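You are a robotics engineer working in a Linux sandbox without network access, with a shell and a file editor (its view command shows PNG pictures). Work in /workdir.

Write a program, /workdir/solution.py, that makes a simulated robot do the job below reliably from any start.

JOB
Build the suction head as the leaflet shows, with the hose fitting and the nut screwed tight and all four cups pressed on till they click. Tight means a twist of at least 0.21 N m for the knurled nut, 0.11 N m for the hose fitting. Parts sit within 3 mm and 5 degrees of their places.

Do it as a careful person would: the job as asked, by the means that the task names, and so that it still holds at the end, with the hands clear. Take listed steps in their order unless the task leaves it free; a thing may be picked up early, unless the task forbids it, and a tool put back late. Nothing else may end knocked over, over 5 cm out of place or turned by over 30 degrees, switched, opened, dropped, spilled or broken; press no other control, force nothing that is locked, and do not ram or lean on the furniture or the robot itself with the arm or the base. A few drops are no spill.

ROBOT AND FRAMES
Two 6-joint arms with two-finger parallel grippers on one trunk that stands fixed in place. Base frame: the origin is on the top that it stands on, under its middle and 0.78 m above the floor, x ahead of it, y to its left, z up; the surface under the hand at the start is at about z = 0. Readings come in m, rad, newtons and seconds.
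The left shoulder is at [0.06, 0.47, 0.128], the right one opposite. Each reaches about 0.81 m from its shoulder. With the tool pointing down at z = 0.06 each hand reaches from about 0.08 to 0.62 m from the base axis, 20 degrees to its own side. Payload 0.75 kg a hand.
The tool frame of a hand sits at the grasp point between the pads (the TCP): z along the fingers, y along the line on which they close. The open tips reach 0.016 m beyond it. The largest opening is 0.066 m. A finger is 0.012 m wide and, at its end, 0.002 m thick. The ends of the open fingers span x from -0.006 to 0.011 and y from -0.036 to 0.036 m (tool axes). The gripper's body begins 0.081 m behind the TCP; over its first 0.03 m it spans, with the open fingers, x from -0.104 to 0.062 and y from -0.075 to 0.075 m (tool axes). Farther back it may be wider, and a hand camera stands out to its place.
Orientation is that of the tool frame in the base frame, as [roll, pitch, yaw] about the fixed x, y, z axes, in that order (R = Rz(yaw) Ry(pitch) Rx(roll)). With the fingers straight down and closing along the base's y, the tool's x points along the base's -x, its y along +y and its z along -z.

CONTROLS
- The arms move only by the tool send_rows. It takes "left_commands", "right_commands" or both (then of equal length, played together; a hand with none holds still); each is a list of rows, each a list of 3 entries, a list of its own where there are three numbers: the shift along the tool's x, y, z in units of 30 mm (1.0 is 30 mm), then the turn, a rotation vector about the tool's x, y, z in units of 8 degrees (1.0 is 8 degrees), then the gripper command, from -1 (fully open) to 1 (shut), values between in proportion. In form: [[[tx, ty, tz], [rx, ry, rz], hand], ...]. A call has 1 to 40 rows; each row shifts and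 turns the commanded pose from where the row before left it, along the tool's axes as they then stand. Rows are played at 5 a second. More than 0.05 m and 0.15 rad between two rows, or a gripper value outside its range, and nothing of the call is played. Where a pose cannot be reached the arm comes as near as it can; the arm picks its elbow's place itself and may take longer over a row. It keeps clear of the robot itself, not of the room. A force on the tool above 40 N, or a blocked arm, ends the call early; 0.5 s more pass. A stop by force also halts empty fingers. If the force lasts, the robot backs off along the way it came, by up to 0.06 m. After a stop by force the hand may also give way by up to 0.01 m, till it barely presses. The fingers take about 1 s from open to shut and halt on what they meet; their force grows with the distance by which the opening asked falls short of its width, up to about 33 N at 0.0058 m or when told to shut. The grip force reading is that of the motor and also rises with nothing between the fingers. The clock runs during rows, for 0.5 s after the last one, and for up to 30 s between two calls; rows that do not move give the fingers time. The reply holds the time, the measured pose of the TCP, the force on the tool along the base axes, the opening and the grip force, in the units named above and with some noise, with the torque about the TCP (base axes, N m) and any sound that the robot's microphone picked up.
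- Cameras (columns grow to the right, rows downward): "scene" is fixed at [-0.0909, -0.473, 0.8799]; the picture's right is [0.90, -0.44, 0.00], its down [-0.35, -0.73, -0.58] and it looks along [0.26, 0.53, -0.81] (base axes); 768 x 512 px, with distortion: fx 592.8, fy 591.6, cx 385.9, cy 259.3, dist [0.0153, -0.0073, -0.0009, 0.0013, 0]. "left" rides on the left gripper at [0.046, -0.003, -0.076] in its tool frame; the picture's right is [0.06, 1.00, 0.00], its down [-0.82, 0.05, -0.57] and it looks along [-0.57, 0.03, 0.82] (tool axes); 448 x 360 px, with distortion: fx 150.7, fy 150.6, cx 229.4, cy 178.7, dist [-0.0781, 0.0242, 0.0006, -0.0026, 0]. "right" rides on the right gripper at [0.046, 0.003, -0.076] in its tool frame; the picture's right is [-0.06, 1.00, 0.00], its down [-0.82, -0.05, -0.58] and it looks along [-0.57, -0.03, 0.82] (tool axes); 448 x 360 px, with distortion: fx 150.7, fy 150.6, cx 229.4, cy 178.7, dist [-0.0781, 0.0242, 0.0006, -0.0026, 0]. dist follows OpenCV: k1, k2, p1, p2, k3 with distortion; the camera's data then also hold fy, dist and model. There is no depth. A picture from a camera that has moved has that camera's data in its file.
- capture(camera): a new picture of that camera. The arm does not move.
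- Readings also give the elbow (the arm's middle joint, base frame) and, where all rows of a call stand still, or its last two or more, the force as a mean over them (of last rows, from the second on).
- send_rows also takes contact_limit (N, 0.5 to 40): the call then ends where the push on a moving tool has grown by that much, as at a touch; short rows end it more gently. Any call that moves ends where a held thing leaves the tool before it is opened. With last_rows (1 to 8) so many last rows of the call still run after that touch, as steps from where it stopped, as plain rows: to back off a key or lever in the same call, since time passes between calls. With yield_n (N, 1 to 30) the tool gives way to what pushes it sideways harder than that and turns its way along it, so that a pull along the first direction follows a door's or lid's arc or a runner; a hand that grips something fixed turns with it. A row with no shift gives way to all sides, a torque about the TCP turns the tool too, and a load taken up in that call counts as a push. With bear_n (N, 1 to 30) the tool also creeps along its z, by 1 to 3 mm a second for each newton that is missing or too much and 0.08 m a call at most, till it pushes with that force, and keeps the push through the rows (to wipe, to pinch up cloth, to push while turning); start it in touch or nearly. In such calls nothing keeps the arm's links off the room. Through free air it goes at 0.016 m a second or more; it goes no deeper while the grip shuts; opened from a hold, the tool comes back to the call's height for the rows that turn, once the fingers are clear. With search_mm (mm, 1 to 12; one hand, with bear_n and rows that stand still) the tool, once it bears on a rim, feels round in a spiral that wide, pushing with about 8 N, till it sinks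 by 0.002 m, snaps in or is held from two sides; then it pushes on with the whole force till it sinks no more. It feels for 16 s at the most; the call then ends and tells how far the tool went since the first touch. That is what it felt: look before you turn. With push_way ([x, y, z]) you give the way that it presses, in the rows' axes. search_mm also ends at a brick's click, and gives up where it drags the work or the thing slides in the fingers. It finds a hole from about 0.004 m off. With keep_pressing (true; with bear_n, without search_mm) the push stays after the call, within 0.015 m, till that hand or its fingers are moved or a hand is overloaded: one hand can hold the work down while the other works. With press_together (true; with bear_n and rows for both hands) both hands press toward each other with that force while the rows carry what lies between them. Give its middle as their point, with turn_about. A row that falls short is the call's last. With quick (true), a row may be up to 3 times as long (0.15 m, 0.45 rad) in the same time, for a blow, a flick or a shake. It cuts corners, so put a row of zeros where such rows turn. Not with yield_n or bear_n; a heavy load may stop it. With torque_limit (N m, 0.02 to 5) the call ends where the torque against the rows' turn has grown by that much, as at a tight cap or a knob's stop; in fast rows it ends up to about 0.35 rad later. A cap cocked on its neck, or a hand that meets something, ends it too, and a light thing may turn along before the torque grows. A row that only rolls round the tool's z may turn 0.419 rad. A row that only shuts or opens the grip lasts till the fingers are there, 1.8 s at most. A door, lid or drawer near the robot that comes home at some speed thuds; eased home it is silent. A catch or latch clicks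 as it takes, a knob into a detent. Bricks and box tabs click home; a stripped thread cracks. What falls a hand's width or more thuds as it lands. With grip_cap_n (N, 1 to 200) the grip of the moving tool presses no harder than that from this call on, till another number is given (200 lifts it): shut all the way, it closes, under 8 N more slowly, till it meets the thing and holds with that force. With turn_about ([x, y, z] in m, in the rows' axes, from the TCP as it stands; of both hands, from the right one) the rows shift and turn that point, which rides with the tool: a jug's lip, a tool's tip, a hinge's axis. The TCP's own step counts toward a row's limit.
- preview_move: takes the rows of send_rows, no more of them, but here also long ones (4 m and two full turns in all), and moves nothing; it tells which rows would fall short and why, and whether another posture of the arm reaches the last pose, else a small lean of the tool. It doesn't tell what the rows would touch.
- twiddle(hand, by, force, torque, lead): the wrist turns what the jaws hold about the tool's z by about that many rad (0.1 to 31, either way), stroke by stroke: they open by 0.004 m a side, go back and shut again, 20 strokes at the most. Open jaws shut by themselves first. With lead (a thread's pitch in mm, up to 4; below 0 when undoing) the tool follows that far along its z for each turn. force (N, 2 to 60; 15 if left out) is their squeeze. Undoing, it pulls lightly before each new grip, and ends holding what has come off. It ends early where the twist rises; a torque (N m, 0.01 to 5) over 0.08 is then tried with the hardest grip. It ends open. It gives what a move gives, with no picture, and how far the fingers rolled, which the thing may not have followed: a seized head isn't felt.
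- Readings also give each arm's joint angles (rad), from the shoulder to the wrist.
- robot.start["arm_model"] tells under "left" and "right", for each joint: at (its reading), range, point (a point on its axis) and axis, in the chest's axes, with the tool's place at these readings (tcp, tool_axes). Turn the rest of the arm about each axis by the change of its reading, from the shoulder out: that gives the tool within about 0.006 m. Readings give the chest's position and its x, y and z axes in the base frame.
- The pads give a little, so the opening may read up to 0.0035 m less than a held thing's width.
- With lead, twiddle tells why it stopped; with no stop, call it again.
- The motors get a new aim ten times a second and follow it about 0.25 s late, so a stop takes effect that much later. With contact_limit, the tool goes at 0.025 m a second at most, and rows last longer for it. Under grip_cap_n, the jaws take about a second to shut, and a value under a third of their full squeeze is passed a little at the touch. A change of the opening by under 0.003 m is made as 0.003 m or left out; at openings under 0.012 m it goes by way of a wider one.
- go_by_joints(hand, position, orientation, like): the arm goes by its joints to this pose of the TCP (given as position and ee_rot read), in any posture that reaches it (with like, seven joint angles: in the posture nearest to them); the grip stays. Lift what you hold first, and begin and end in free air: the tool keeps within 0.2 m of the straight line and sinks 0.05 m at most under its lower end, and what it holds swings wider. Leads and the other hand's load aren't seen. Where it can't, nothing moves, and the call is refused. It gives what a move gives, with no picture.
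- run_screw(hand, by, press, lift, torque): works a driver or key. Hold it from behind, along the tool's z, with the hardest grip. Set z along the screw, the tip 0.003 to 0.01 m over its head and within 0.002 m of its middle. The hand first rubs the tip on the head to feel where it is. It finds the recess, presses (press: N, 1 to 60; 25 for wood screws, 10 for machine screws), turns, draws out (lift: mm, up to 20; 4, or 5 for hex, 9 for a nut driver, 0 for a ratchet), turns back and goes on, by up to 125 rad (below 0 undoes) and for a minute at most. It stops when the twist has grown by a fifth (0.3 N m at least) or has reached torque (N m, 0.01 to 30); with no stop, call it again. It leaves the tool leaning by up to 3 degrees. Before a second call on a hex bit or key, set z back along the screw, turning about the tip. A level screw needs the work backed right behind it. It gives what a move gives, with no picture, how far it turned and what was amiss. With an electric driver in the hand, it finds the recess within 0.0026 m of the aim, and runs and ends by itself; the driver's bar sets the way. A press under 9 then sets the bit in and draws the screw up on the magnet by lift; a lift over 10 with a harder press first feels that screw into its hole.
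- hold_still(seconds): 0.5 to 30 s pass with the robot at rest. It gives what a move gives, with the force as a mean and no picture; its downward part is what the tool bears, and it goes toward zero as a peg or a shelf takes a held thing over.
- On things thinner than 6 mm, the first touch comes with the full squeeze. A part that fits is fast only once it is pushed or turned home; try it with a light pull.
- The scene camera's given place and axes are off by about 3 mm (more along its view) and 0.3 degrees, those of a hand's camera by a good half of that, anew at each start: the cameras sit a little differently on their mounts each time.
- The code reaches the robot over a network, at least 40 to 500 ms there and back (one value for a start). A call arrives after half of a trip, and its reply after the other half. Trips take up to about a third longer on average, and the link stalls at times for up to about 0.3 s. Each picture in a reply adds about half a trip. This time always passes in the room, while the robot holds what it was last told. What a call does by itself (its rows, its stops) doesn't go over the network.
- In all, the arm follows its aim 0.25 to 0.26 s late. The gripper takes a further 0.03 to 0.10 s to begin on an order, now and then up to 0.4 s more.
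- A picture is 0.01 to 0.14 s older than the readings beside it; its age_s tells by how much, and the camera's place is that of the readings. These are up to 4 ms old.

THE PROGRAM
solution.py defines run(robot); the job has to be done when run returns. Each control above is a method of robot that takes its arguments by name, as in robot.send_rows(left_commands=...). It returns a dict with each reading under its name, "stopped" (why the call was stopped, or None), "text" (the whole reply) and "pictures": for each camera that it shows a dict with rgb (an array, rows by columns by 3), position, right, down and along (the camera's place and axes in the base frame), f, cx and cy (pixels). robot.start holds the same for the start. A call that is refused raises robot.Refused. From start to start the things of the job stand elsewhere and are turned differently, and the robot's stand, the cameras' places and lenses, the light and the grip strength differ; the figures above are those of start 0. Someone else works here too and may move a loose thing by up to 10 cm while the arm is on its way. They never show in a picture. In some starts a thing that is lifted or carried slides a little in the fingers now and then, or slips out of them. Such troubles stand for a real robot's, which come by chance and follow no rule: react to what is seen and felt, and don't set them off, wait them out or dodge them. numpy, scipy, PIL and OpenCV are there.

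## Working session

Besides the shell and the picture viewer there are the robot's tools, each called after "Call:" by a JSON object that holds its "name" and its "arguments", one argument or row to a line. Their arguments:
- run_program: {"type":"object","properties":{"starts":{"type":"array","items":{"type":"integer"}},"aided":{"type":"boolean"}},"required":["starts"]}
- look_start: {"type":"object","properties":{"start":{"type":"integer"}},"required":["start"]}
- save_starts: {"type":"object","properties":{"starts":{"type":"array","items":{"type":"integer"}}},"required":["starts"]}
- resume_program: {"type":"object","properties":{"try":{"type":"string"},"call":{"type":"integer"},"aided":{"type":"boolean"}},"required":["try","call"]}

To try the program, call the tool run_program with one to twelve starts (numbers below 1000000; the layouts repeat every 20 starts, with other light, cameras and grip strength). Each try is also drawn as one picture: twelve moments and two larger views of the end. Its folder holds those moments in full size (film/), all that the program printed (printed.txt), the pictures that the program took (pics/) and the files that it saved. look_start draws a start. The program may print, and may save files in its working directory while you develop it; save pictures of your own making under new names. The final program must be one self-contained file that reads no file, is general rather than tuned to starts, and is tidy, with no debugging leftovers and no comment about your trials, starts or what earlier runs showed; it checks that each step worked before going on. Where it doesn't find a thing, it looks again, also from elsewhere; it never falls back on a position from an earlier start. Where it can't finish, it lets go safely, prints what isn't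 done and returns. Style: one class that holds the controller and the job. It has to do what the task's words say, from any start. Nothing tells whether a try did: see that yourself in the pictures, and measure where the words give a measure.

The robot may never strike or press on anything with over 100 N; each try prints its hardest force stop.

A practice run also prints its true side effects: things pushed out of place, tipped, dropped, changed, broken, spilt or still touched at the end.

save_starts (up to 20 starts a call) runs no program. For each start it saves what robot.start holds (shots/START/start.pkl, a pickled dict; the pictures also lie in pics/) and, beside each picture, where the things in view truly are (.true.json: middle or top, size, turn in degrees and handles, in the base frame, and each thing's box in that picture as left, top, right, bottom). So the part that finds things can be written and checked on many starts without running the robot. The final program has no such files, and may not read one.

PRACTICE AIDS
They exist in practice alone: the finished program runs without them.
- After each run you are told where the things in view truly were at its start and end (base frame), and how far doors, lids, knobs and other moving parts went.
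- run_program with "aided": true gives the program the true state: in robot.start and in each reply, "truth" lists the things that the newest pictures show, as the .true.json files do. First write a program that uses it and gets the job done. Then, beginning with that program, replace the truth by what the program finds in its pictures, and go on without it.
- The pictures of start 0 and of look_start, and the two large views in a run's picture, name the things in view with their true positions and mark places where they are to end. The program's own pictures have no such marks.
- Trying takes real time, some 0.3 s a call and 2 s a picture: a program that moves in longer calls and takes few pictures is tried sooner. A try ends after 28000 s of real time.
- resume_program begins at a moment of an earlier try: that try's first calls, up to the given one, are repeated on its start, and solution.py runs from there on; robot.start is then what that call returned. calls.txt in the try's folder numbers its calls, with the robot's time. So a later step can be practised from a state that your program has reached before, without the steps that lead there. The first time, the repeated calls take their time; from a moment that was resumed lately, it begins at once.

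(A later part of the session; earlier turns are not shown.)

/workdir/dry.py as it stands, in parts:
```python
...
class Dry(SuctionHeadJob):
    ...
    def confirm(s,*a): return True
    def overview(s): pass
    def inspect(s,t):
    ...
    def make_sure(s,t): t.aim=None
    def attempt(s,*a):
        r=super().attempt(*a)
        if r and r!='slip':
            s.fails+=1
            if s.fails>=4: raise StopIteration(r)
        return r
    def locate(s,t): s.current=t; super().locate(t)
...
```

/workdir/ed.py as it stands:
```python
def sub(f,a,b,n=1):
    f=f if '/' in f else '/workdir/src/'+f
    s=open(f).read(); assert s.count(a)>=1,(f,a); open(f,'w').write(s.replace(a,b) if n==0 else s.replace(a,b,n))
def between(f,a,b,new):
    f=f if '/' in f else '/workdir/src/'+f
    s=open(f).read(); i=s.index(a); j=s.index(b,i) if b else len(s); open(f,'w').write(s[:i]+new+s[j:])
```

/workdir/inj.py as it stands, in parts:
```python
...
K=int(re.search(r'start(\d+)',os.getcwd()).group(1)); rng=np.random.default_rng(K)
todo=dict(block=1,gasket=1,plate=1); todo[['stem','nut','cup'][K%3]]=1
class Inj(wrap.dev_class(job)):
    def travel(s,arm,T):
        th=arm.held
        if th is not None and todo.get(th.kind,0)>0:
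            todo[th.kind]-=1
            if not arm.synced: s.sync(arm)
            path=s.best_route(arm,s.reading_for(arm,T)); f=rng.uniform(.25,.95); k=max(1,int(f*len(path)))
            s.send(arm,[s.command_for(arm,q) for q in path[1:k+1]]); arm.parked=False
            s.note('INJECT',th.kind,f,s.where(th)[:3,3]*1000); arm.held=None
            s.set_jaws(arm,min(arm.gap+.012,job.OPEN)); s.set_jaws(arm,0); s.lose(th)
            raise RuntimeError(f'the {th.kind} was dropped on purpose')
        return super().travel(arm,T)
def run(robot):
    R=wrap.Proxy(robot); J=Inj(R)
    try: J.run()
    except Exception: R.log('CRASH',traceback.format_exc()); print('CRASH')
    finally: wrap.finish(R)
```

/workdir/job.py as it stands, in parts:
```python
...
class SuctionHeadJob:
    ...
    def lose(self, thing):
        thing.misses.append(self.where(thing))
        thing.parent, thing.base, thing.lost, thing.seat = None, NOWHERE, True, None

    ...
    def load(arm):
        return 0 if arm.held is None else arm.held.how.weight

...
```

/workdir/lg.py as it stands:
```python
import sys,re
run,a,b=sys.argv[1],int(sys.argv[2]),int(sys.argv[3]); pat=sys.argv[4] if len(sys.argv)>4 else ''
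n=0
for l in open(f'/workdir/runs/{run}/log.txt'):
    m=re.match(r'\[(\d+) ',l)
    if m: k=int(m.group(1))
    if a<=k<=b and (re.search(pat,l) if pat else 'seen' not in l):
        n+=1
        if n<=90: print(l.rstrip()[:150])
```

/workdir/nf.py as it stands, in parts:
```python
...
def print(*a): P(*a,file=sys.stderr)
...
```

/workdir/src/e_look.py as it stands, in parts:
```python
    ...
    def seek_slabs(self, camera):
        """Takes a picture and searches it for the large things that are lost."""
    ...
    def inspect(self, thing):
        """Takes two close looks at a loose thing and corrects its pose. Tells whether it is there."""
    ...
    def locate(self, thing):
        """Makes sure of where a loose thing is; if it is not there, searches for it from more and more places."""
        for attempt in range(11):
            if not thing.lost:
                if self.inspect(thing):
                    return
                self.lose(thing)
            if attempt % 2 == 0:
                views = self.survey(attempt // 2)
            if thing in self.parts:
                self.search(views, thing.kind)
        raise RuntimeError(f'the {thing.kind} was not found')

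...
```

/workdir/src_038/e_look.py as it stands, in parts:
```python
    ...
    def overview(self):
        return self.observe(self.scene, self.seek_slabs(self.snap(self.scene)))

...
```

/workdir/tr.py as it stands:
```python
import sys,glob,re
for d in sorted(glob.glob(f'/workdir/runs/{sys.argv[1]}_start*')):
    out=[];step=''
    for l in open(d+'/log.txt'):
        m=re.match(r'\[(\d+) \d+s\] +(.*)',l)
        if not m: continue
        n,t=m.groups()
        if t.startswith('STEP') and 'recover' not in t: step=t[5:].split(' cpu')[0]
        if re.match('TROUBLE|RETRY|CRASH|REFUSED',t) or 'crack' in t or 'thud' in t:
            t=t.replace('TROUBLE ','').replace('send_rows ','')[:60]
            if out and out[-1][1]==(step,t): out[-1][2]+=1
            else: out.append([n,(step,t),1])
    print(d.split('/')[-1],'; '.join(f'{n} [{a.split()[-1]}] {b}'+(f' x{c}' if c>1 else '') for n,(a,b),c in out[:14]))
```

```bash
cd /workdir; python3 - <<'E'
from ed import *
sub('e_look.py','''            if not thing.lost:
                if self.inspect(thing):
                    return
                self.lose(thing)
''','''            if not thing.lost:
                try:
                    if self.inspect(thing):
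                        return
                except RuntimeError:
                    self.lose(thing)
                    raise
                self.lose(thing)
''')
sub('/workdir/dry.py','def overview(s): pass','def seek_slabs(s,c): pass')
sub('/workdir/inj.py',"todo=dict(block=1,gasket=1,plate=1); todo[['stem','nut','cup'][K%3]]=1","todo=dict(gasket=K%2,plate=1,stem=K%3==0,nut=K%3==1,cup=K%3==2)")
sub('/workdir/inj.py',"f=rng.uniform(.25,.95)","f=min(rng.uniform(.3,1.15),1)")
sub('/workdir/inj.py',"def run(robot):","""    fails=0
    def attempt(s,*a):
        r=super().attempt(*a); s.fails+=bool(r) and 'on purpose' not in r
        if s.fails>9: raise KeyboardInterrupt
        return r
def run(robot):""")
sub('/workdir/inj.py',"except Exception:","except BaseException:")
E
./build.sh; (python3 dry.py 0 "range(0,20,2)" & python3 dry.py 0 "range(1,20,2)"; wait) | cut -c1-150; cp inj.py solution.py
```

```text
0 ok 6s moves 2 drags 0 routes 1 slips 0  
1 ok 7s moves 4 drags 0 routes 2 slips 0  
3 ok 5s moves 1 drags 0 routes 0 slips 0  
2 ok 11s moves 7 drags 0 routes 6 slips 0  
5 ok 7s moves 3 drags 0 routes 5 slips 0  
4 ok 6s moves 2 drags 0 routes 3 slips 0  
7 ok 7s moves 4 drags 0 routes 2 slips 0  
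6 ok 6s moves 2 drags 0 routes 0 slips 0  
9 ok 7s moves 3 drags 0 routes 6 slips 0  
8 ok 9s moves 4 drags 0 routes 1 slips 0  
11 ok 8s moves 3 drags 0 routes 4 slips 0  
10 ok 8s moves 4 drags 0 routes 2 slips 0  
13 ok 9s moves 6 drags 0 routes 6 slips 0  
12 ok 8s moves 5 drags 0 routes 3 slips 0  
15 ok 8s moves 5 drags 0 routes 4 slips 0  
14 ok 8s moves 4 drags 0 routes 5 slips 0  
17 ok 6s moves 1 drags 0 routes 0 slips 0  
16 ok 7s moves 4 drags 0 routes 3 slips 0  
19 ok 10s moves 7 drags 0 routes 10 slips 0  
18 ok 6s moves 3 drags 0 routes 3 slips 0  
```

Call:
{"name": "run_program", "arguments": {
  "starts": [108,121,122,123,124,125,127,129,131,133,136,138]
}}

```text
start 108: the program ran to its end; ended at 1598 s after 750 calls; force stops 0; side effects: none; picture: runs/039_start108/film.png
truly, at the start (base frame, m): manifold block middle [0.158, -0.194, 0.035], turned -87.0 degrees; fibre gasket middle [0.367, 0.057, 0.016], turned -90.0 degrees; clamp plate middle [0.367, -0.193, 0.018], turned -90.0 degrees; cup stem middle [0.374, 0.302, 0.008], turned -44.0 degrees; cup stem middle [0.312, -0.091, 0.034], turned -10.0 degrees; cup stem middle [0.384, 0.195, 0.034], turned -9.0 degrees; cup stem middle [0.246, 0.239, 0.034], turned -66.0 degrees; bellows cup middle [0.393, -0.358, 0.019], turned 117.0 degrees; bellows cup middle [0.322, -0.324, 0.019], turned -7.0 degrees; bellows cup middle [0.192, -0.002, 0.019], turned 45.0 degrees; bellows cup middle [0.315, -0.386, 0.019], turned 51.0 degrees; knurled nut middle [0.31, 0.147, 0.016], turned 113.0 degrees; hose fitting middle [0.217, -0.41, 0.011], turned -113.0 degrees; suction kit board middle [0.292, -0.068, 0.012], turned -90.0 degrees; suction head leaflet middle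 [0.525, 0.125, 0.133], turned -90.0 degrees; letter m middle [0.511, -0.138, 0.03], turned -98.0 degrees
truly, at the end (base frame, m): manifold block middle [0.269, -0.01, 0.037], turned -101.0 degrees; fibre gasket middle [0.273, 0.004, 0.039], turned -101.0 degrees; clamp plate middle [0.273, 0.004, 0.05], turned -101.0 degrees; cup stem middle [0.288, 0.087, 0.053], turned -143.0 degrees; cup stem middle [0.257, -0.078, 0.053], turned 0.0 degrees; cup stem middle [0.264, -0.039, 0.053], turned -76.0 degrees; cup stem middle [0.281, 0.048, 0.053], turned -75.0 degrees; bellows cup middle [0.264, -0.039, 0.084], turned -33.0 degrees; bellows cup middle [0.281, 0.048, 0.084], turned 32.0 degrees; bellows cup middle [0.288, 0.087, 0.084], turned 63.0 degrees; bellows cup middle [0.257, -0.078, 0.084], turned 88.0 degrees; knurled nut middle [0.272, 0.005, 0.064], turned 53.0 degrees; hose fitting middle [0.249, -0.115, 0.047], turned -30.0 degrees; letter a middle [0.59, -0.414, 0.072], turned -11.0 degrees; letter w middle [0.609, -0.484, 0.072], turned -101.0 degrees; letter r middle [0.591, -0.354, 0.072], turned -101.0 degrees
The suction head is built.

start 121: the program ran to its end; ended at 1732 s after 931 calls; force stops 0; side effects: none; picture: runs/039_start121/film.png
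truly, at the start (base frame, m): manifold block middle [0.281, -0.002, 0.037], turned -116.0 degrees; fibre gasket middle [0.417, 0.107, 0.016], turned -90.0 degrees; clamp plate middle [0.417, -0.143, 0.018], turned -90.0 degrees; cup stem middle [0.297, 0.295, 0.034], turned -4.0 degrees; cup stem middle [0.351, 0.352, 0.008], turned 163.0 degrees; cup stem middle [0.332, 0.212, 0.034], turned 57.0 degrees; cup stem middle [0.247, 0.32, 0.028], turned 17.0 degrees; bellows cup middle [0.291, -0.257, 0.019], turned 177.0 degrees; bellows cup middle [0.305, -0.323, 0.019], turned 60.0 degrees; bellows cup middle [0.457, -0.31, 0.019], turned 83.0 degrees; bellows cup middle [0.235, -0.371, 0.012], turned -173.0 degrees; knurled nut middle [0.434, 0.248, 0.016], turned 61.0 degrees; hose fitting middle [0.204, -0.195, 0.014], turned -171.0 degrees; suction head leaflet middle [0.575, 0.175, 0.133], turned -90.0 degrees; suction kit board middle [0.342, -0.018, 0.012], turned -90.0 degrees; letter m middle [0.561, -0.088, 0.03], turned -98.0 degrees
truly, at the end (base frame, m): manifold block middle [0.279, -0.005, 0.037], turned -116.0 degrees; fibre gasket middle [0.286, 0.009, 0.039], turned -116.0 degrees; clamp plate middle [0.287, 0.01, 0.05], turned -116.0 degrees; cup stem middle [0.266, -0.03, 0.053], turned -37.0 degrees; cup stem middle [0.323, 0.085, 0.053], turned -14.0 degrees; cup stem middle [0.249, -0.066, 0.053], turned 30.0 degrees; cup stem middle [0.305, 0.049, 0.053], turned 3.0 degrees; bellows cup middle [0.323, 0.085, 0.084], turned 158.0 degrees; bellows cup middle [0.266, -0.03, 0.084], turned 97.0 degrees; bellows cup middle [0.305, 0.049, 0.084], turned 125.0 degrees; bellows cup middle [0.249, -0.066, 0.084], turned -166.0 degrees; knurled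 nut middle [0.285, 0.009, 0.064], turned 49.0 degrees; hose fitting middle [0.232, -0.101, 0.047], turned -161.0 degrees; letter a middle [0.64, -0.364, 0.072], turned -11.0 degrees; letter w middle [0.659, -0.434, 0.072], turned -101.0 degrees; letter r middle [0.641, -0.304, 0.072], turned -101.0 degrees
The suction head is built.

start 122: the program ran to its end; ended at 1752 s after 866 calls; force stops 0; side effects: none; picture: runs/039_start122/film.png
truly, at the start (base frame, m): manifold block middle [0.232, -0.013, 0.037], turned -90.0 degrees; fibre gasket middle [0.367, 0.157, 0.016], turned -90.0 degrees; clamp plate middle [0.367, -0.093, 0.018], turned -90.0 degrees; cup stem middle [0.329, 0.304, 0.034], turned 152.0 degrees; cup stem middle [0.262, 0.411, 0.008], turned 172.0 degrees; cup stem middle [0.173, 0.234, 0.034], turned 17.0 degrees; cup stem middle [0.122, -0.158, 0.008], turned 95.0 degrees; bellows cup middle [0.294, -0.16, 0.019], turned 156.0 degrees; bellows cup middle [0.307, -0.037, 0.019], turned 58.0 degrees; bellows cup middle [0.272, -0.229, 0.019], turned 38.0 degrees; bellows cup middle [0.446, -0.228, 0.012], turned -151.0 degrees; knurled nut middle [0.152, 0.129, 0.013], turned -52.0 degrees; hose fitting middle [0.184, -0.266, 0.017], turned -37.0 degrees; suction kit board middle [0.292, 0.032, 0.012], turned -90.0 degrees; letter m middle [0.511, -0.038, 0.03], turned -98.0 degrees; suction head leaflet middle [0.525, 0.225, 0.133], turned -90.0 degrees
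truly, at the end (base frame, m): manifold block middle [0.23, -0.01, 0.037], turned -91.0 degrees; fibre gasket middle [0.23, 0.005, 0.039], turned -90.0 degrees; clamp plate middle [0.231, 0.006, 0.05], turned -91.0 degrees; cup stem middle [0.231, 0.049, 0.053], turned 112.0 degrees; cup stem middle [0.231, 0.089, 0.053], turned -26.0 degrees; cup stem middle [0.23, -0.039, 0.053], turned 10.0 degrees; cup stem middle [0.229, -0.079, 0.053], turned -163.0 degrees; bellows cup middle [0.231, 0.049, 0.084], turned 178.0 degrees; bellows cup middle [0.231, 0.089, 0.084], turned 127.0 degrees; bellows cup middle [0.229, -0.079, 0.084], turned 59.0 degrees; bellows cup middle [0.23, -0.039, 0.084], turned 94.0 degrees; knurled nut middle [0.23, 0.005, 0.064], turned -41.0 degrees; hose fitting middle [0.229, -0.117, 0.047], turned -30.0 degrees; letter w middle [0.609, -0.384, 0.072], turned -101.0 degrees; suction head leaflet middle [0.525, 0.225, 0.133], turned -90.0 degrees; letter a middle [0.59, -0.314, 0.072], turned -11.0 degrees
The suction head is built.

start 123: the program ran to its end; ended at 3415 s after 1405 calls; force stops 1, the hardest at 40 N; side effects: head nut is still touched; picture: runs/039_start123/film.png
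truly, at the start (base frame, m): manifold block middle [0.232, -0.013, 0.037], turned -90.0 degrees; fibre gasket middle [0.367, 0.157, 0.016], turned -90.0 degrees; clamp plate middle [0.367, -0.093, 0.018], turned -90.0 degrees; cup stem middle [0.305, 0.164, 0.034], turned -84.0 degrees; cup stem middle [0.153, 0.15, 0.028], turned 13.0 degrees; cup stem middle [0.299, 0.354, 0.034], turned 119.0 degrees; cup stem middle [0.249, 0.349, 0.034], turned -97.0 degrees; bellows cup middle [0.185, -0.294, 0.019], turned 39.0 degrees; bellows cup middle [0.383, -0.295, 0.019], turned 39.0 degrees; bellows cup middle [0.286, -0.181, 0.019], turned -112.0 degrees; bellows cup middle [0.3, -0.105, 0.019], turned -33.0 degrees; knurled nut middle [0.169, 0.096, 0.016], turned 79.0 degrees; hose fitting middle [0.358, -0.227, 0.017], turned 145.0 degrees; suction kit board middle [0.292, 0.032, 0.012], turned -90.0 degrees; suction head leaflet middle [0.525, 0.225, 0.133], turned -90.0 degrees; letter m middle [0.511, -0.038, 0.03], turned -98.0 degrees
truly, at the end (base frame, m): manifold block middle [0.23, -0.005, 0.037], turned -90.0 degrees; fibre gasket middle [0.23, 0.01, 0.039], turned -90.0 degrees; clamp plate middle [0.23, 0.011, 0.05], turned 90.0 degrees; cup stem middle [0.229, -0.034, 0.053], turned -128.0 degrees; cup stem middle [0.23, -0.074, 0.053], turned 110.0 degrees; cup stem middle [0.23, 0.094, 0.053], turned 114.0 degrees; cup stem middle [0.23, 0.054, 0.053], turned -136.0 degrees; bellows cup middle [0.185, -0.292, 0.019], turned 39.0 degrees; bellows cup middle [0.383, -0.293, 0.019], turned 39.0 degrees; bellows cup middle [0.286, -0.179, 0.019], turned -112.0 degrees; bellows cup middle [0.307, -0.122, 0.019], turned 61.0 degrees; knurled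 nut middle [0.23, 0.011, 0.064], turned 106.0 degrees; hose fitting middle [0.23, -0.112, 0.047], turned -29.0 degrees; suction kit board middle [0.292, 0.034, 0.012], turned -90.0 degrees; suction head leaflet middle [0.525, 0.225, 0.133], turned -90.0 degrees; letter r middle [0.591, -0.254, 0.072], turned -101.0 degrees
CRASH

start 124: the program ran to its end; ended at 1875 s after 955 calls; force stops 0; side effects: none; picture: runs/039_start124/film.png
truly, at the start (base frame, m): manifold block middle [0.232, -0.063, 0.037], turned -90.0 degrees; fibre gasket middle [0.367, 0.107, 0.016], turned -90.0 degrees; clamp plate middle [0.367, -0.143, 0.018], turned -90.0 degrees; cup stem middle [0.205, 0.351, 0.008], turned -5.0 degrees; cup stem middle [0.244, 0.113, 0.034], turned 69.0 degrees; cup stem middle [0.309, 0.038, 0.034], turned 94.0 degrees; cup stem middle [0.122, 0.171, 0.008], turned 46.0 degrees; bellows cup middle [0.358, -0.317, 0.019], turned 175.0 degrees; bellows cup middle [0.216, -0.319, 0.019], turned -179.0 degrees; bellows cup middle [0.288, -0.251, 0.019], turned -122.0 degrees; bellows cup middle [0.304, -0.045, 0.019], turned -6.0 degrees; knurled nut middle [0.165, 0.035, 0.016], turned -160.0 degrees; hose fitting middle [0.39, -0.277, 0.017], turned 97.0 degrees; suction head leaflet middle [0.525, 0.175, 0.133], turned -90.0 degrees; suction kit board middle [0.292, -0.018, 0.012], turned -90.0 degrees; letter m middle [0.511, -0.088, 0.03], turned -98.0 degrees
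truly, at the end (base frame, m): manifold block middle [0.232, -0.063, 0.037], turned -90.0 degrees; fibre gasket middle [0.232, -0.048, 0.039], turned -90.0 degrees; clamp plate middle [0.232, -0.047, 0.05], turned -91.0 degrees; cup stem middle [0.232, 0.036, 0.053], turned 120.0 degrees; cup stem middle [0.232, -0.092, 0.053], turned 55.0 degrees; cup stem middle [0.232, -0.132, 0.053], turned 95.0 degrees; cup stem middle [0.232, -0.004, 0.053], turned -172.0 degrees; bellows cup middle [0.358, -0.317, 0.019], turned 175.0 degrees; bellows cup middle [0.216, -0.319, 0.019], turned -179.0 degrees; bellows cup middle [0.288, -0.251, 0.019], turned -122.0 degrees; bellows cup middle [0.304, -0.045, 0.019], turned -6.0 degrees; knurled nut middle [0.232, -0.049, 0.064], turned -166.0 degrees; hose fitting middle [0.232, -0.17, 0.047], turned -30.0 degrees; suction kit board middle [0.292, -0.018, 0.012], turned -90.0 degrees; suction head leaflet middle [0.525, 0.175, 0.133], turned -90.0 degrees; letter m middle [0.511, -0.088, 0.03], turned -98.0 degrees
CRASH

start 125: the program ran to its end; ended at 2426 s after 1199 calls; force stops 2, the hardest at 40 N; side effects: none; picture: runs/039_start125/film.png
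truly, at the start (base frame, m): manifold block middle [0.217, -0.044, 0.035], turned 19.0 degrees; fibre gasket middle [0.41, 0.044, 0.016], turned -90.0 degrees; clamp plate middle [0.411, -0.206, 0.018], turned -90.0 degrees; cup stem middle [0.224, 0.159, 0.034], turned 96.0 degrees; cup stem middle [0.222, 0.059, 0.034], turned -114.0 degrees; cup stem middle [0.431, 0.18, 0.034], turned -67.0 degrees; cup stem middle [0.357, 0.207, 0.034], turned 146.0 degrees; bellows cup middle [0.354, -0.293, 0.019], turned 135.0 degrees; bellows cup middle [0.3, -0.223, 0.019], turned 150.0 degrees; bellows cup middle [0.399, -0.367, 0.019], turned 12.0 degrees; bellows cup middle [0.233, -0.228, 0.019], turned 10.0 degrees; knurled nut middle [0.324, 0.125, 0.016], turned 33.0 degrees; hose fitting middle [0.447, -0.395, 0.017], turned -86.0 degrees; suction kit board middle [0.335, -0.082, 0.012], turned -90.0 degrees; suction head leaflet middle [0.575, 0.125, 0.133], turned -90.0 degrees; letter m middle [0.561, -0.138, 0.03], turned -98.0 degrees
truly, at the end (base frame, m): manifold block middle [0.316, -0.024, 0.037], turned -89.0 degrees; fibre gasket middle [0.315, -0.009, 0.039], turned -89.0 degrees; clamp plate middle [0.316, -0.008, 0.05], turned 91.0 degrees; cup stem middle [0.317, -0.053, 0.053], turned 92.0 degrees; cup stem middle [0.317, -0.093, 0.053], turned 148.0 degrees; cup stem middle [0.314, 0.035, 0.053], turned -24.0 degrees; cup stem middle [0.313, 0.075, 0.053], turned 150.0 degrees; bellows cup middle [0.314, 0.035, 0.084], turned 166.0 degrees; bellows cup middle [0.317, -0.053, 0.084], turned 69.0 degrees; bellows cup middle [0.317, -0.093, 0.084], turned 130.0 degrees; bellows cup middle [0.313, 0.075, 0.084], turned -27.0 degrees; knurled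 nut middle [0.315, -0.009, 0.064], turned -5.0 degrees; hose fitting middle [0.318, -0.131, 0.047], turned -19.0 degrees; letter a middle [0.64, -0.414, 0.072], turned -11.0 degrees; letter w middle [0.659, -0.484, 0.072], turned -101.0 degrees; letter r middle [0.641, -0.354, 0.072], turned -101.0 degrees
The suction head is built.

start 127: the program ran to its end; ended at 1548 s after 861 calls; force stops 0; side effects: none; picture: runs/039_start127/film.png
truly, at the start (base frame, m): manifold block middle [0.169, 0.014, 0.035], turned 117.0 degrees; fibre gasket middle [0.367, 0.107, 0.016], turned -90.0 degrees; clamp plate middle [0.367, -0.143, 0.018], turned -90.0 degrees; cup stem middle [0.296, 0.058, 0.034], turned 176.0 degrees; cup stem middle [0.296, -0.106, 0.034], turned -39.0 degrees; cup stem middle [0.373, 0.267, 0.034], turned -41.0 degrees; cup stem middle [0.278, 0.163, 0.034], turned 143.0 degrees; bellows cup middle [0.183, -0.284, 0.019], turned -14.0 degrees; bellows cup middle [0.448, -0.332, 0.012], turned 68.0 degrees; bellows cup middle [0.234, -0.22, 0.019], turned -95.0 degrees; bellows cup middle [0.294, -0.031, 0.019], turned -147.0 degrees; knurled nut middle [0.298, 0.221, 0.016], turned -84.0 degrees; hose fitting middle [0.244, -0.149, 0.017], turned -59.0 degrees; suction head leaflet middle [0.525, 0.175, 0.133], turned -90.0 degrees; suction kit board middle [0.292, -0.018, 0.012], turned -90.0 degrees; letter m middle [0.511, -0.088, 0.03], turned -98.0 degrees
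truly, at the end (base frame, m): manifold block middle [0.212, -0.031, 0.037], turned 90.0 degrees; fibre gasket middle [0.212, -0.046, 0.039], turned 90.0 degrees; clamp plate middle [0.213, -0.046, 0.05], turned 89.0 degrees; cup stem middle [0.213, -0.09, 0.053], turned 177.0 degrees; cup stem middle [0.212, -0.13, 0.053], turned -27.0 degrees; cup stem middle [0.213, 0.038, 0.053], turned -36.0 degrees; cup stem middle [0.212, -0.002, 0.053], turned 126.0 degrees; bellows cup middle [0.212, -0.09, 0.084], turned -4.0 degrees; bellows cup middle [0.212, -0.13, 0.084], turned 60.0 degrees; bellows cup middle [0.212, -0.002, 0.084], turned -82.0 degrees; bellows cup middle [0.213, 0.038, 0.084], turned -153.0 degrees; knurled nut middle [0.212, -0.046, 0.064], turned 159.0 degrees; hose fitting middle [0.213, 0.076, 0.047], turned -18.0 degrees; letter a middle [0.59, -0.364, 0.072], turned -11.0 degrees; letter w middle [0.609, -0.434, 0.072], turned -101.0 degrees; suction head leaflet middle [0.525, 0.175, 0.133], turned -90.0 degrees
The suction head is built.

start 129: the program ran to its end; ended at 894 s after 490 calls; force stops 2, the hardest at 40 N; side effects: none; picture: runs/039_start129/film.png
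truly, at the start (base frame, m): manifold block middle [0.212, -0.016, 0.035], turned 162.0 degrees; fibre gasket middle [0.417, 0.107, 0.016], turned -90.0 degrees; clamp plate middle [0.417, -0.143, 0.018], turned -90.0 degrees; cup stem middle [0.34, 0.135, 0.034], turned 163.0 degrees; cup stem middle [0.171, 0.261, 0.008], turned 46.0 degrees; cup stem middle [0.42, 0.31, 0.034], turned -47.0 degrees; cup stem middle [0.23, -0.145, 0.034], turned 171.0 degrees; bellows cup middle [0.296, -0.165, 0.019], turned -175.0 degrees; bellows cup middle [0.466, -0.334, 0.019], turned 91.0 degrees; bellows cup middle [0.26, -0.326, 0.019], turned 34.0 degrees; bellows cup middle [0.315, -0.239, 0.019], turned -72.0 degrees; knurled nut middle [0.413, 0.242, 0.016], turned -35.0 degrees; hose fitting middle [0.363, -0.149, 0.017], turned 43.0 degrees; suction kit board middle [0.342, -0.018, 0.012], turned -90.0 degrees; letter r middle [0.641, -0.304, 0.072], turned -101.0 degrees; letter a middle [0.64, -0.364, 0.072], turned -11.0 degrees
truly, at the end (base frame, m): manifold block middle [0.305, -0.008, 0.037], turned -100.0 degrees; fibre gasket middle [0.363, 0.034, 0.017], turned -100.0 degrees; clamp plate middle [0.417, -0.143, 0.018], turned -90.0 degrees; cup stem middle [0.328, 0.237, 0.034], turned 48.0 degrees; cup stem middle [0.42, 0.31, 0.034], turned -47.0 degrees; cup stem middle [0.218, -0.27, 0.034], turned 156.0 degrees; bellows cup middle [0.237, -0.242, 0.018], turned 149.0 degrees; bellows cup middle [0.466, -0.334, 0.019], turned 91.0 degrees; bellows cup middle [0.26, -0.326, 0.019], turned 34.0 degrees; bellows cup middle [0.315, -0.239, 0.019], turned -71.0 degrees; knurled nut middle [0.413, 0.242, 0.016], turned -35.0 degrees; hose fitting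 middle [0.286, -0.114, 0.047], turned -28.0 degrees; suction kit board middle [0.342, -0.018, 0.012], turned -90.0 degrees; letter m middle [0.561, -0.088, 0.03], turned -98.0 degrees; suction head leaflet middle [0.575, 0.175, 0.133], turned -90.0 degrees; letter a middle [0.64, -0.364, 0.072], turned -11.0 degrees
CRASH

start 131: the program ran to its end; ended at 2317 s after 1080 calls; force stops 0; side effects: none; picture: runs/039_start131/film.png
truly, at the start (base frame, m): manifold block middle [0.232, -0.013, 0.037], turned -90.0 degrees; fibre gasket middle [0.367, 0.157, 0.016], turned -90.0 degrees; clamp plate middle [0.367, -0.093, 0.018], turned -90.0 degrees; cup stem middle [0.227, 0.369, 0.028], turned 160.0 degrees; cup stem middle [0.304, 0.058, 0.034], turned -88.0 degrees; cup stem middle [0.122, 0.109, 0.008], turned -89.0 degrees; cup stem middle [0.174, 0.023, 0.034], turned 67.0 degrees; bellows cup middle [0.311, -0.119, 0.019], turned 63.0 degrees; bellows cup middle [0.431, -0.163, 0.013], turned -168.0 degrees; bellows cup middle [0.309, -0.192, 0.019], turned -144.0 degrees; bellows cup middle [0.391, -0.307, 0.013], turned -23.0 degrees; knurled nut middle [0.357, 0.322, 0.016], turned 25.0 degrees; hose fitting middle [0.21, -0.272, 0.017], turned -140.0 degrees; suction kit board middle [0.292, 0.032, 0.012], turned -90.0 degrees; suction head leaflet middle [0.525, 0.225, 0.133], turned -90.0 degrees; letter m middle [0.511, -0.038, 0.03], turned -98.0 degrees
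truly, at the end (base frame, m): manifold block middle [0.232, -0.015, 0.037], turned -90.0 degrees; fibre gasket middle [0.231, 0.0, 0.039], turned -91.0 degrees; clamp plate middle [0.232, 0.001, 0.05], turned 90.0 degrees; cup stem middle [0.231, 0.085, 0.053], turned 151.0 degrees; cup stem middle [0.232, 0.044, 0.053], turned -56.0 degrees; cup stem middle [0.231, -0.083, 0.053], turned 40.0 degrees; bellows cup middle [0.231, 0.085, 0.084], turned -155.0 degrees; bellows cup middle [0.232, 0.044, 0.084], turned -147.0 degrees; bellows cup middle [0.231, -0.043, 0.084], turned -125.0 degrees; bellows cup middle [0.231, -0.083, 0.084], turned 58.0 degrees; knurled nut middle [0.232, 0.0, 0.064], turned -18.0 degrees; hose fitting middle [0.232, -0.122, 0.047], turned -31.0 degrees; suction head leaflet middle [0.525, 0.225, 0.133], turned -90.0 degrees; letter w middle [0.609, -0.384, 0.072], turned -101.0 degrees; letter a middle [0.59, -0.314, 0.072], turned -11.0 degrees; letter r middle [0.591, -0.254, 0.072], turned -101.0 degrees
The suction head is built.

start 133: the program ran to its end; ended at 2857 s after 1263 calls; force stops 0; side effects: head nut is still touched; picture: runs/039_start133/film.png
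truly, at the start (base frame, m): manifold block middle [0.157, -0.031, 0.035], turned -104.0 degrees; fibre gasket middle [0.367, 0.107, 0.016], turned -90.0 degrees; clamp plate middle [0.367, -0.143, 0.018], turned -90.0 degrees; cup stem middle [0.311, 0.212, 0.034], turned -99.0 degrees; cup stem middle [0.271, -0.004, 0.034], turned 111.0 degrees; cup stem middle [0.369, 0.353, 0.008], turned 164.0 degrees; cup stem middle [0.185, 0.267, 0.034], turned -99.0 degrees; bellows cup middle [0.42, -0.175, 0.019], turned 169.0 degrees; bellows cup middle [0.177, -0.374, 0.012], turned -158.0 degrees; bellows cup middle [0.245, -0.371, 0.012], turned -125.0 degrees; bellows cup middle [0.349, -0.286, 0.019], turned 129.0 degrees; knurled nut middle [0.291, 0.265, 0.016], turned -54.0 degrees; hose fitting middle [0.177, -0.198, 0.017], turned 75.0 degrees; suction head leaflet middle [0.525, 0.175, 0.133], turned -90.0 degrees; suction kit board middle [0.292, -0.018, 0.012], turned -90.0 degrees; letter m middle [0.511, -0.088, 0.03], turned -98.0 degrees
truly, at the end (base frame, m): manifold block middle [0.271, -0.006, 0.037], turned -90.0 degrees; fibre gasket middle [0.27, 0.009, 0.039], turned -90.0 degrees; clamp plate middle [0.271, 0.01, 0.05], turned -90.0 degrees; cup stem middle [0.271, -0.035, 0.053], turned -120.0 degrees; cup stem middle [0.271, -0.075, 0.053], turned 150.0 degrees; cup stem middle [0.27, 0.093, 0.053], turned -14.0 degrees; cup stem middle [0.27, 0.053, 0.053], turned -100.0 degrees; bellows cup middle [0.42, -0.172, 0.019], turned 169.0 degrees; bellows cup middle [0.177, -0.374, 0.012], turned -158.0 degrees; bellows cup middle [0.245, -0.371, 0.012], turned -125.0 degrees; bellows cup middle [0.348, -0.283, 0.019], turned 129.0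 degrees; knurled nut middle [0.271, 0.01, 0.064], turned 70.0 degrees; hose fitting middle [0.271, -0.113, 0.047], turned 160.0 degrees; suction kit board middle [0.292, -0.015, 0.012], turned -90.0 degrees; letter m middle [0.511, -0.088, 0.03], turned -98.0 degrees; suction head leaflet middle [0.525, 0.175, 0.133], turned -90.0 degrees
CRASH

start 136: the program ran to its end; ended at 1687 s after 856 calls; force stops 0; side effects: none; picture: runs/039_start136/film.png
truly, at the start (base frame, m): manifold block middle [0.282, -0.113, 0.037], turned -90.0 degrees; fibre gasket middle [0.417, 0.057, 0.016], turned -90.0 degrees; clamp plate middle [0.417, -0.193, 0.018], turned -90.0 degrees; cup stem middle [0.229, 0.203, 0.034], turned -113.0 degrees; cup stem middle [0.351, -0.094, 0.034], turned 82.0 degrees; cup stem middle [0.348, 0.082, 0.034], turned 82.0 degrees; cup stem middle [0.348, 0.247, 0.034], turned 45.0 degrees; bellows cup middle [0.485, -0.404, 0.012], turned 108.0 degrees; bellows cup middle [0.353, -0.316, 0.019], turned 174.0 degrees; bellows cup middle [0.347, -0.232, 0.019], turned 176.0 degrees; bellows cup middle [0.416, -0.351, 0.019], turned 24.0 degrees; knurled nut middle [0.28, 0.247, 0.016], turned 27.0 degrees; hose fitting middle [0.485, -0.283, 0.011], turned -31.0 degrees; suction head leaflet middle [0.575, 0.125, 0.133], turned -90.0 degrees; suction kit board middle [0.342, -0.068, 0.012], turned -90.0 degrees; letter m middle [0.561, -0.138, 0.03], turned -98.0 degrees
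truly, at the end (base frame, m): manifold block middle [0.282, -0.113, 0.037], turned -90.0 degrees; fibre gasket middle [0.282, -0.098, 0.039], turned -90.0 degrees; clamp plate middle [0.283, -0.098, 0.05], turned 90.0 degrees; cup stem middle [0.282, -0.054, 0.053], turned -124.0 degrees; cup stem middle [0.282, -0.182, 0.053], turned 78.0 degrees; cup stem middle [0.282, -0.142, 0.053], turned 85.0 degrees; cup stem middle [0.282, -0.014, 0.053], turned 12.0 degrees; bellows cup middle [0.282, -0.182, 0.084], turned 30.0 degrees; bellows cup middle [0.282, -0.054, 0.084], turned -155.0 degrees; bellows cup middle [0.283, -0.014, 0.084], turned -151.0 degrees; bellows cup middle [0.282, -0.142, 0.084], turned 70.0 degrees; knurled nut middle [0.282, -0.098, 0.064], turned 62.0 degrees; hose fitting middle [0.281, -0.22, 0.047], turned 25.0 degrees; letter a middle [0.64, -0.414, 0.072], turned -11.0 degrees; letter w middle [0.659, -0.484, 0.072], turned -101.0 degrees; letter r middle [0.641, -0.354, 0.072], turned -101.0 degrees
The suction head is built.

start 138: the program ran to its end; ended at 2208 s after 1030 calls; force stops 0; side effects: none; picture: runs/039_start138/film.png
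truly, at the start (base frame, m): manifold block middle [0.193, -0.082, 0.035], turned -26.0 degrees; fibre gasket middle [0.367, 0.057, 0.016], turned -90.0 degrees; clamp plate middle [0.367, -0.193, 0.018], turned -90.0 degrees; cup stem middle [0.302, 0.255, 0.034], turned 89.0 degrees; cup stem middle [0.187, 0.208, 0.034], turned 127.0 degrees; cup stem middle [0.122, 0.051, 0.008], turned 92.0 degrees; cup stem middle [0.227, -0.186, 0.034], turned 64.0 degrees; bellows cup middle [0.324, -0.354, 0.019], turned -157.0 degrees; bellows cup middle [0.19, -0.381, 0.019], turned 135.0 degrees; bellows cup middle [0.194, -0.285, 0.019], turned -78.0 degrees; bellows cup middle [0.402, -0.328, 0.019], turned 148.0 degrees; knurled nut middle [0.347, 0.253, 0.016], turned 43.0 degrees; hose fitting middle [0.292, -0.191, 0.017], turned 20.0 degrees; suction kit board middle [0.292, -0.068, 0.012], turned -90.0 degrees; suction head leaflet middle [0.525, 0.125, 0.133], turned -90.0 degrees; letter r middle [0.591, -0.354, 0.072], turned -101.0 degrees
truly, at the end (base frame, m): manifold block middle [0.273, -0.014, 0.037], turned -91.0 degrees; fibre gasket middle [0.273, 0.001, 0.039], turned -91.0 degrees; clamp plate middle [0.273, 0.001, 0.05], turned -91.0 degrees; cup stem middle [0.274, 0.085, 0.053], turned 73.0 degrees; cup stem middle [0.274, 0.045, 0.053], turned 160.0 degrees; cup stem middle [0.271, -0.082, 0.053], turned 153.0 degrees; bellows cup middle [0.272, -0.042, 0.084], turned -107.0 degrees; bellows cup middle [0.271, -0.082, 0.084], turned 156.0 degrees; bellows cup middle [0.274, 0.085, 0.084], turned -126.0 degrees; bellows cup middle [0.274, 0.045, 0.084], turned -167.0 degrees; knurled nut middle [0.273, 0.001, 0.064], turned -30.0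 degrees; hose fitting middle [0.271, -0.121, 0.047], turned -30.0 degrees; letter a middle [0.59, -0.414, 0.072], turned -11.0 degrees; letter w middle [0.609, -0.484, 0.072], turned -101.0 degrees; letter r middle [0.591, -0.354, 0.072], turned -101.0 degrees; letter box middle [0.616, -0.433, 0.047], turned -102.0 degrees
The suction head is built.
```

```bash
cd /workdir; python3 tr.py 039 | sed 's/the //g; s/was dropped on purpose/DROP/g' | cut -c1-700
```

```text
039_start108 212 [stems] stem DROP; 341 [plate] plate DROP; 567 [cups] cup is not where it was
039_start121 147 [gasket] gasket DROP; 370 [plate] plate DROP; 466 [nut] nut DROP; 542 [nut] nut is not in fingers (0.02)
039_start122 319 [plate] plate DROP; 591 [cups] cup DROP
039_start123 47 [fitting] right hand met something; 164 [gasket] gasket DROP; 257 [stems] stem DROP; 475 [plate] plate DROP; 673 [nut] nut is not on its thread x3; 1189 [nut] nut is not in fingers (0.0166); 1206 [nut] nut is not in fingers (0.0163) x2; 1290 [nut] nut is not on its thread; 1351 [nut] RETRY nut 3.21; 1384 [nut] nut is not in fingers (0.0162); 1405 [nut] nut is not in fingers (0.0166); 1405 [nut] CRASH Traceback (most recent call last):
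039_start124 343 [plate] plate DROP; 441 [nut] nut is not where it was; 466 [nut]  {'heard': 'thud'}; 467 [nut] nut DROP; 501 [nut] a place cannot be looked at; 542 [nut] nut is not in fingers (0.0198); 645 [nut] nut is not in fingers (0.0163); 824 [nut] nut is not on its thread; 847 [nut] nut slipped out of fingers; 877 [nut] a place cannot be looked at x2; 943 [nut] nut is not in fingers (0.0); 955 [nut] nut is not where it was; 955 [nut] CRASH Traceback (most recent call last):
039_start125 112 [fitting] fitting slipped out of fingers x2; 331 [gasket] gasket DROP; 393 [gasket] right hand met something; 588 [plate] plate slipped out of fingers; 614 [plate] plate DROP; 868 [cups]  {'heard': 'thud'}; 869 [cups] cup DROP
039_start127 175 [gasket]  {'heard': 'thud'}; 176 [gasket] gasket DROP; 401 [plate] plate DROP; 491 [nut]  {'heard': 'thud'}; 492 [nut] nut DROP; 638 [cups] RETRY cup 12.17
039_start129 181 [gasket] gasket DROP; 238 [gasket] stem DROP; 303 [gasket] gasket cannot be brought to its place; 410 [ready] block has no good place x9; 490 [ready] CRASH Traceback (most recent call last):
039_start131 173 [gasket] gasket DROP; 294 [gasket] right hand met something; 310 [gasket] left hand met something; 327 [gasket] right hand met something; 347 [gasket] gasket is not in fingers (0.0) x2; 683 [plate] plate DROP; 853 [cups]  {'heard': 'thud'}; 854 [cups] cup DROP
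039_start133 174 [gasket] gasket DROP; 212 [gasket] gasket cannot be brought to its place; 497 [plate] plate DROP; 603 [nut]  {'heard': 'thud'}; 604 [nut] nut DROP; 682 [nut] nut is not in fingers (0.0167); 699 [nut] nut is not in fingers (0.0165); 802 [nut] nut is not on its thread; 909 [nut] nut is not in fingers (0.0162); 1012 [nut] nut is not on its thread; 1089 [nut] nut is not in fingers (0.0); 1160 [nut] nut is not on its thread; 1246 [nut] nut is not in fingers (0.0166); 1263 [nut] nut is not in fingers (0.0163)
039_start136 350 [plate] plate DROP; 448 [nut] nut DROP
039_start138 172 [gasket] gasket slipped out of fingers; 280 [stems] stem DROP; 384 [stems] stem slipped out of fingers x2; 692 [plate] plate DROP
```

```bash
cd /workdir; python3 lg.py 039_start123 560 830 | grep -v 'shows\|spot\|load\|reach' | cut -c1-150 | head -80
```

```text
[563 1197s] take nut gap 0.0277 centred by -0.74
[572 1216s] line up nut [-0.2 -0.   0.1] [-0.1 -0.1 -0.7]
[580 1229s] inspect nut 119 0.37 [274.6 169.7   6. ] [ 1.   1.5 -2.8] 0
[580 1229s] fetch nut left 3.18 0.00011459665254114654
[590 1249s] take nut gap 0.0285 centred by 0.75
[599 1266s] line up nut [-0.2 -0.1  0.4] [ 0.3 -0.8 -0.3]
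[601 1270s] sunk nut 6.47 7.0
[607 1281s] STEP tighten the nut cpu 59
[620 1319s] stroke False False turned 4.81 total 7.00 twist 0.01 gap 0.0275 [ 0.6 -0.9 46.7]
[624 1335s] stroke False False turned 5.23 total 12.23 twist -0.02 gap 0.0275 [ 1.2  0.3 46.6]
[628 1354s] stroke False False turned 5.23 total 17.46 twist 0.02 gap 0.0285 [ 0.8  0.2 45.6]
[632 1370s] stroke False False turned 5.23 total 22.69 twist 0.01 gap 0.0286 [ 1.  -0.4 44. ]
[636 1386s] stroke False False turned 5.23 total 27.93 twist -0.03 gap 0.0275 [ 0.7 -0.4 43.4]
[640 1403s] stroke False False turned 5.22 total 33.15 twist 0.03 gap 0.0285 [ 0.8 -0.4 42.4]
[644 1423s] stroke False False turned 5.24 total 38.40 twist 0.04 gap 0.0288 [ 0.5 -0.6 42.3]
[648 1442s] stroke False False turned 5.22 total 43.61 twist -0.00 gap 0.0275 [ 0.3 -0.7 41.8]
[652 1462s] stroke False False turned 5.22 total 48.83 twist 0.00 gap 0.0283 [ 0.4 -0.4 41.3]
[656 1479s] stroke False False turned 5.24 total 54.07 twist -0.01 gap 0.0288 [ 0.4  0.4 40.9]
[660 1497s] stroke False False turned 5.23 total 59.30 twist 0.01 gap 0.0275 [ 1.1 -0.2 40.4]
[664 1516s] stroke False False turned 5.23 total 64.53 twist -0.00 gap 0.0285 [ 1.4  0.2 39.8]
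[668 1535s] stroke False False turned 5.23 total 69.76 twist 0.02 gap 0.0288 [ 1.2  0.7 39.8]
[672 1553s] stroke False False turned 5.24 total 75.00 twist -0.03 gap 0.0277 [ 1.6  0.6 39.7]
[673 1555s] TROUBLE the nut is not on its thread
[674 1556s] STEP recover cpu 60
[679 1566s] STEP put on the nut cpu 60
[683 1574s] inspect nut 96 0.35 [230.7   3.5  50.4] [ 2.6 -1.5 -3.1] 6
[683 1574s] fetch nut left 3.11 0.00011459665254114654
[693 1596s] take nut gap 0.0285 centred by -0.27
[702 1613s] line up nut [ 0.2  0.1 -0. ] [1.  0.3 0.8]
[705 1622s] shake 0 from 10.4 to 2.95 [-1.3 -0.9 19. ]
[705 1622s] sunk nut 2.95 7.0
[711 1635s] STEP tighten the nut cpu 62
[723 1661s] stroke False False turned 1.35 total 3.85 twist 0.02 gap 0.0275 [-0.9  1.5 47.4]
[727 1670s] stroke False False turned 1.03 total 4.87 twist 0.00 gap 0.0286 [-1.1  1.6 47. ]
[731 1679s] stroke False False turned 1.03 total 5.90 twist 0.05 gap 0.0275 [-1.   1.5 47.4]
[735 1688s] stroke False False turned 1.05 total 6.95 twist 0.04 gap 0.0282 [-1.3  1.4 47.7]
[739 1697s] stroke False False turned 1.02 total 7.97 twist 0.04 gap 0.0275 [-1.2  2.  47.4]
[743 1706s] stroke False False turned 1.04 total 9.01 twist -0.02 gap 0.0282 [-1.2  1.2 47.3]
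[747 1715s] stroke False False turned 1.04 total 10.05 twist 0.07 gap 0.0275 [-1.   1.5 47.7]
[751 1725s] stroke False False turned 1.04 total 11.08 twist 0.03 gap 0.0285 [-1.2  1.2 47.1]
[755 1733s] stroke False False turned 1.04 total 12.13 twist 0.05 gap 0.0275 [-1.3  1.4 47.2]
[759 1742s] stroke False False turned 1.04 total 13.17 twist 0.07 gap 0.0282 [-1.5  1.2 46.6]
[763 1751s] stroke False False turned 1.03 total 14.20 twist 0.04 gap 0.028 [-0.9  1.  46.6]
[767 1760s] stroke False False turned 1.05 total 15.25 twist 0.00 gap 0.0275 [-0.7  0.5 46.3]
[771 1768s] stroke False False turned 1.04 total 16.29 twist 0.02 gap 0.0286 [-0.3  0.1 46.3]
[775 1777s] stroke False False turned 1.04 total 17.33 twist 0.05 gap 0.0278 [-0.7  0.2 46.1]
[779 1785s] stroke False False turned 1.05 total 18.38 twist 0.05 gap 0.0275 [-1.   0.7 45.1]
[783 1794s] stroke False False turned 1.04 total 19.42 twist 0.04 gap 0.0286 [-0.7  0.2 45.8]
[787 1802s] stroke False False turned 1.03 total 20.45 twist 0.06 gap 0.0278 [-0.3 -0.5 45.9]
[791 1811s] stroke False False turned 1.05 total 21.50 twist 0.05 gap 0.028 [-0.3 -0.9 45.7]
[795 1820s] stroke False False turned 1.04 total 22.54 twist -0.01 gap 0.0286 [-0.4 -0.5 45.6]
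[799 1828s] stroke False False turned 1.04 total 23.58 twist 0.06 gap 0.0277 [-0.1 -0.9 45.5]
[803 1837s] stroke False False turned 1.05 total 24.63 twist -0.01 gap 0.0282 [-0.4 -0.8 45. ]
[807 1845s] stroke False False turned 1.03 total 25.66 twist 0.05 gap 0.0286 [-0.7 -0.4 44.9]
[811 1854s] stroke False False turned 1.05 total 26.71 twist -0.01 gap 0.0275 [-0.6 -0.1 44.8]
[815 1862s] stroke False False turned 1.04 total 27.75 twist 0.05 gap 0.0282 [-0.1 -0.9 44.7]
[819 1871s] stroke False False turned 1.04 total 28.79 twist 0.04 gap 0.0285 [-1.1  0.5 44.4]
[823 1880s] stroke False False turned 1.04 total 29.83 twist 0.04 gap 0.0275 [-0.1 -0.6 44.3]
[827 1888s] stroke False False turned 1.04 total 30.87 twist 0.05 gap 0.0286 [-0.2 -0.8 44.3]
```

```bash
cd /workdir; python3 lg.py 039_start123 0 600 'nut|INJ' | cut -c1-150 | tail -22; python3 - <<'E'
import json,glob
out=[]
for k in range(20):
    t={x.get('tilt') for f in glob.glob(f'/workdir/shots/{k}/pics/*.true.json') for x in json.load(open(f))['things'] if x['name']=='knurled nut'}
    out.append(t)
print(out)
print([x for x in json.load(open('/workdir/shots/3/pics/000_scene.true.json'))['things'] if x['name']=='knurled nut'])
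E
for r in 121 124 127 133 136; do echo == $r; python3 lg.py 039_start$r 0 2000 'INJECT nut|inspect nut|move nut|sunk nut|TROUBLE the nut' | cut -c1-120 | head -12; done
```

```text
[473 1013s] INJECT plate 0.49 [329.9 -73.2  91.2]
[548 1161s] STEP put on the nut cpu 55
[553 1174s] inspect nut 94 0.33 [177.3  77.7  20.1] [ 11.8 -19.3  13.9] 88
[553 1174s] move nut left 1.41 35.0 [273.6 168.3   6.1]
[555 1181s]    shows nut 264 0.48 [ 0.1 -0.7  0.3]
[558 1186s]    shows nut 250 0.46 [ 0.6 -1.4 -1.4]
[561 1194s] reach nut left error [ 0.9  0.9 -7.  -0.8  0.  -0.3]
[563 1197s] take nut gap 0.0277 centred by -0.74
[564 1197s]    load nut 0.51 turn 1.9 [-2.9 -0.2  6.7]
[567 1206s]    load nut 0.59 turn 0.1 [-2.6 -0.   4.8]
[570 1211s]    load nut 0.59 turn 0.1 [-2.7  0.1  4.9]
[572 1216s] line up nut [-0.2 -0.   0.1] [-0.1 -0.1 -0.7]
[580 1229s] inspect nut 119 0.37 [274.6 169.7   6. ] [ 1.   1.5 -2.8] 0
[580 1229s] fetch nut left 3.18 0.00011459665254114654
[582 1234s]    shows nut 182 0.5 [-0.  -1.2 -1.7]
[585 1239s]    shows nut 224 0.41 [ 0.  -1.1 -0.2]
[588 1246s] reach nut left error [ 1.9  4.5  2.6 -0.2  0.8 -0.2]
[590 1249s] take nut gap 0.0285 centred by 0.75
[591 1249s]    load nut 0.43 turn -6.5 [ 2.5 -0.1  0.3]
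[594 1256s]    load nut 0.46 turn -4.9 [2.7 0.  0.8]
[597 1261s]    load nut 0.45 turn -5.7 [ 2.5 -0.   0.7]
[599 1266s] line up nut [-0.2 -0.1  0.4] [ 0.3 -0.8 -0.3]
[{0}, {0}, {25}, {0}, {0}, {0}, {24}, {0}, {0}, {0}, {0}, {0}, {0}, {0}, {0}, {0}, {0}, {0}, {0}, {0}]
[{'name': 'knurled nut', 'centre': [0.169, 0.096, 0.016], 'size': [0.03, 0.029, 0.02], 'yaw': 79.0, 'tilt': 0, 'foot_top_z': [0.006, 0.026], 'box': [365, 296, 382, 314]}]
== 121
[451 841s] inspect nut 163 0.48 [428.7 249.3   4.4] [-0.6 -0.3 -3.7] 7
[464 863s] INJECT nut 1 [280.1  11.4  92.3]
[466 866s] TROUBLE the nut was dropped on purpose
[504 926s] inspect nut 22 0.2 [ 234.6 -363.    30.7] [ 2.2 -1.9 -3.4] 103
[532 970s] inspect nut 58 0.26 [301.9  24.1  52.9] [-14.    2.4   3.1] 1
[542 987s] TROUBLE the nut is not in the fingers (0.02)
[552 1003s] inspect nut 85 0.38 [293.7  19.6  66.6] [-8.1 -4.4 13.6] 85
[552 1003s] move nut right 1.49 55.0 [334.9 -18.2   5.9]
[580 1056s] inspect nut 200 0.55 [337.9 -21.4   7.8] [ 3.6 -3.7  1.3] 5
[605 1106s] sunk nut 9.94 7.0
== 124
[439 846s] inspect nut 33 0.22 [154.7  31.2  22.8] [-13.4  -3.8  16.9] 96
[439 846s] move nut left 1.11 60.0 [310.2  12.6   6. ]
[441 854s] TROUBLE the nut is not where it was
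[451 878s] inspect nut 143 0.46 [149.9  33.8   0. ] [ -4.6   2.9 -22.8] 0
[465 910s] INJECT nut 0.97 [231.7 -49.7  93.6]
[467 912s] TROUBLE the nut was dropped on purpose
[531 1014s] inspect nut 34 0.22 [175.3 -26.3  14.9] [4.  8.9 7.3] 40
[531 1014s] move nut left 2.95 5.0 [310.   12.5   6. ]
[542 1039s] TROUBLE the nut is not in the fingers (0.0198)
[552 1058s] inspect nut 86 0.35 [185.2 -37.   19.7] [  9.8 -10.9   4.8] 90
[552 1058s] move nut right 3.08 90.0 [ 349.3 -235.1   20.5]
[580 1110s] inspect nut 114 0.4 [ 348.6 -235.5   20.4] [-0.9 -0.3  0.3] 89
== 127
[477 828s] inspect nut 201 0.52 [289.7 225.8   6. ] [ 0.1  0.1 -0.2] 0
[490 847s] INJECT nut 0.55 [278.5  81.7 120.4]
[492 850s] TROUBLE the nut was dropped on purpose
[530 908s] inspect nut 203 0.55 [279.6  78.4   6. ] [-0.2 -0.2 -0. ] 0
[552 942s] sunk nut 7.66 7.0
== 133
[589 1136s] inspect nut 175 0.47 [290.  263.2   6.1] [-0.4 -0.2 -0.1] 0
[602 1158s] INJECT nut 0.61 [305.5 116.6 114.3]
[604 1161s] TROUBLE the nut was dropped on purpose
[642 1228s] inspect nut 93 0.33 [366.1 133.9   6. ] [-1.7 -0.2 -2.9] 0
[665 1279s] sunk nut 7.12 7.0
[682 1310s] TROUBLE the nut is not in the fingers (0.0167)
[699 1342s] TROUBLE the nut is not in the fingers (0.0165)
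[802 1656s] TROUBLE the nut is not on its thread
[812 1678s] inspect nut 54 0.26 [269.2   6.3  55.6] [0.8 0.5 1.9] 13
[812 1678s] move nut right 3.04 0.00011459665254114654 [333.4  -4.6   5.7]
[840 1732s] inspect nut 100 0.36 [340.2  -3.2   6.5] [ 5.2 -1.7 -3.5] 13
[840 1732s] move nut left 3.11 0.00011459665254114654 [198.3  -3.2   6.3]
== 136
[433 852s] inspect nut 136 0.43 [281.8 248.    7.7] [ 2.1 -0.9  1.5] 9
[433 852s] move nut left 3.17 0.00011459665254114654 [372.7  84.4   6.3]
[446 874s] INJECT nut 0.36 [319.5 195.   73.3]
[448 878s] TROUBLE the nut was dropped on purpose
[481 930s] inspect nut 208 0.57 [324.1 199.3   5.8] [-1.7  0.5 -1.2] 3
[481 930s] move nut left 2.91 15.0 [358.7 -50.8   6. ]
[509 982s] inspect nut -24 0.1 [366.9 -52.1  21.8] [ 8.1 -1.5 15.9] 95
[537 1030s] inspect nut 226 0.54 [ 348.  -115.3    6. ] [ 0.9  0.3 -0. ] 0
[560 1075s] sunk nut 7.63 7.0
```

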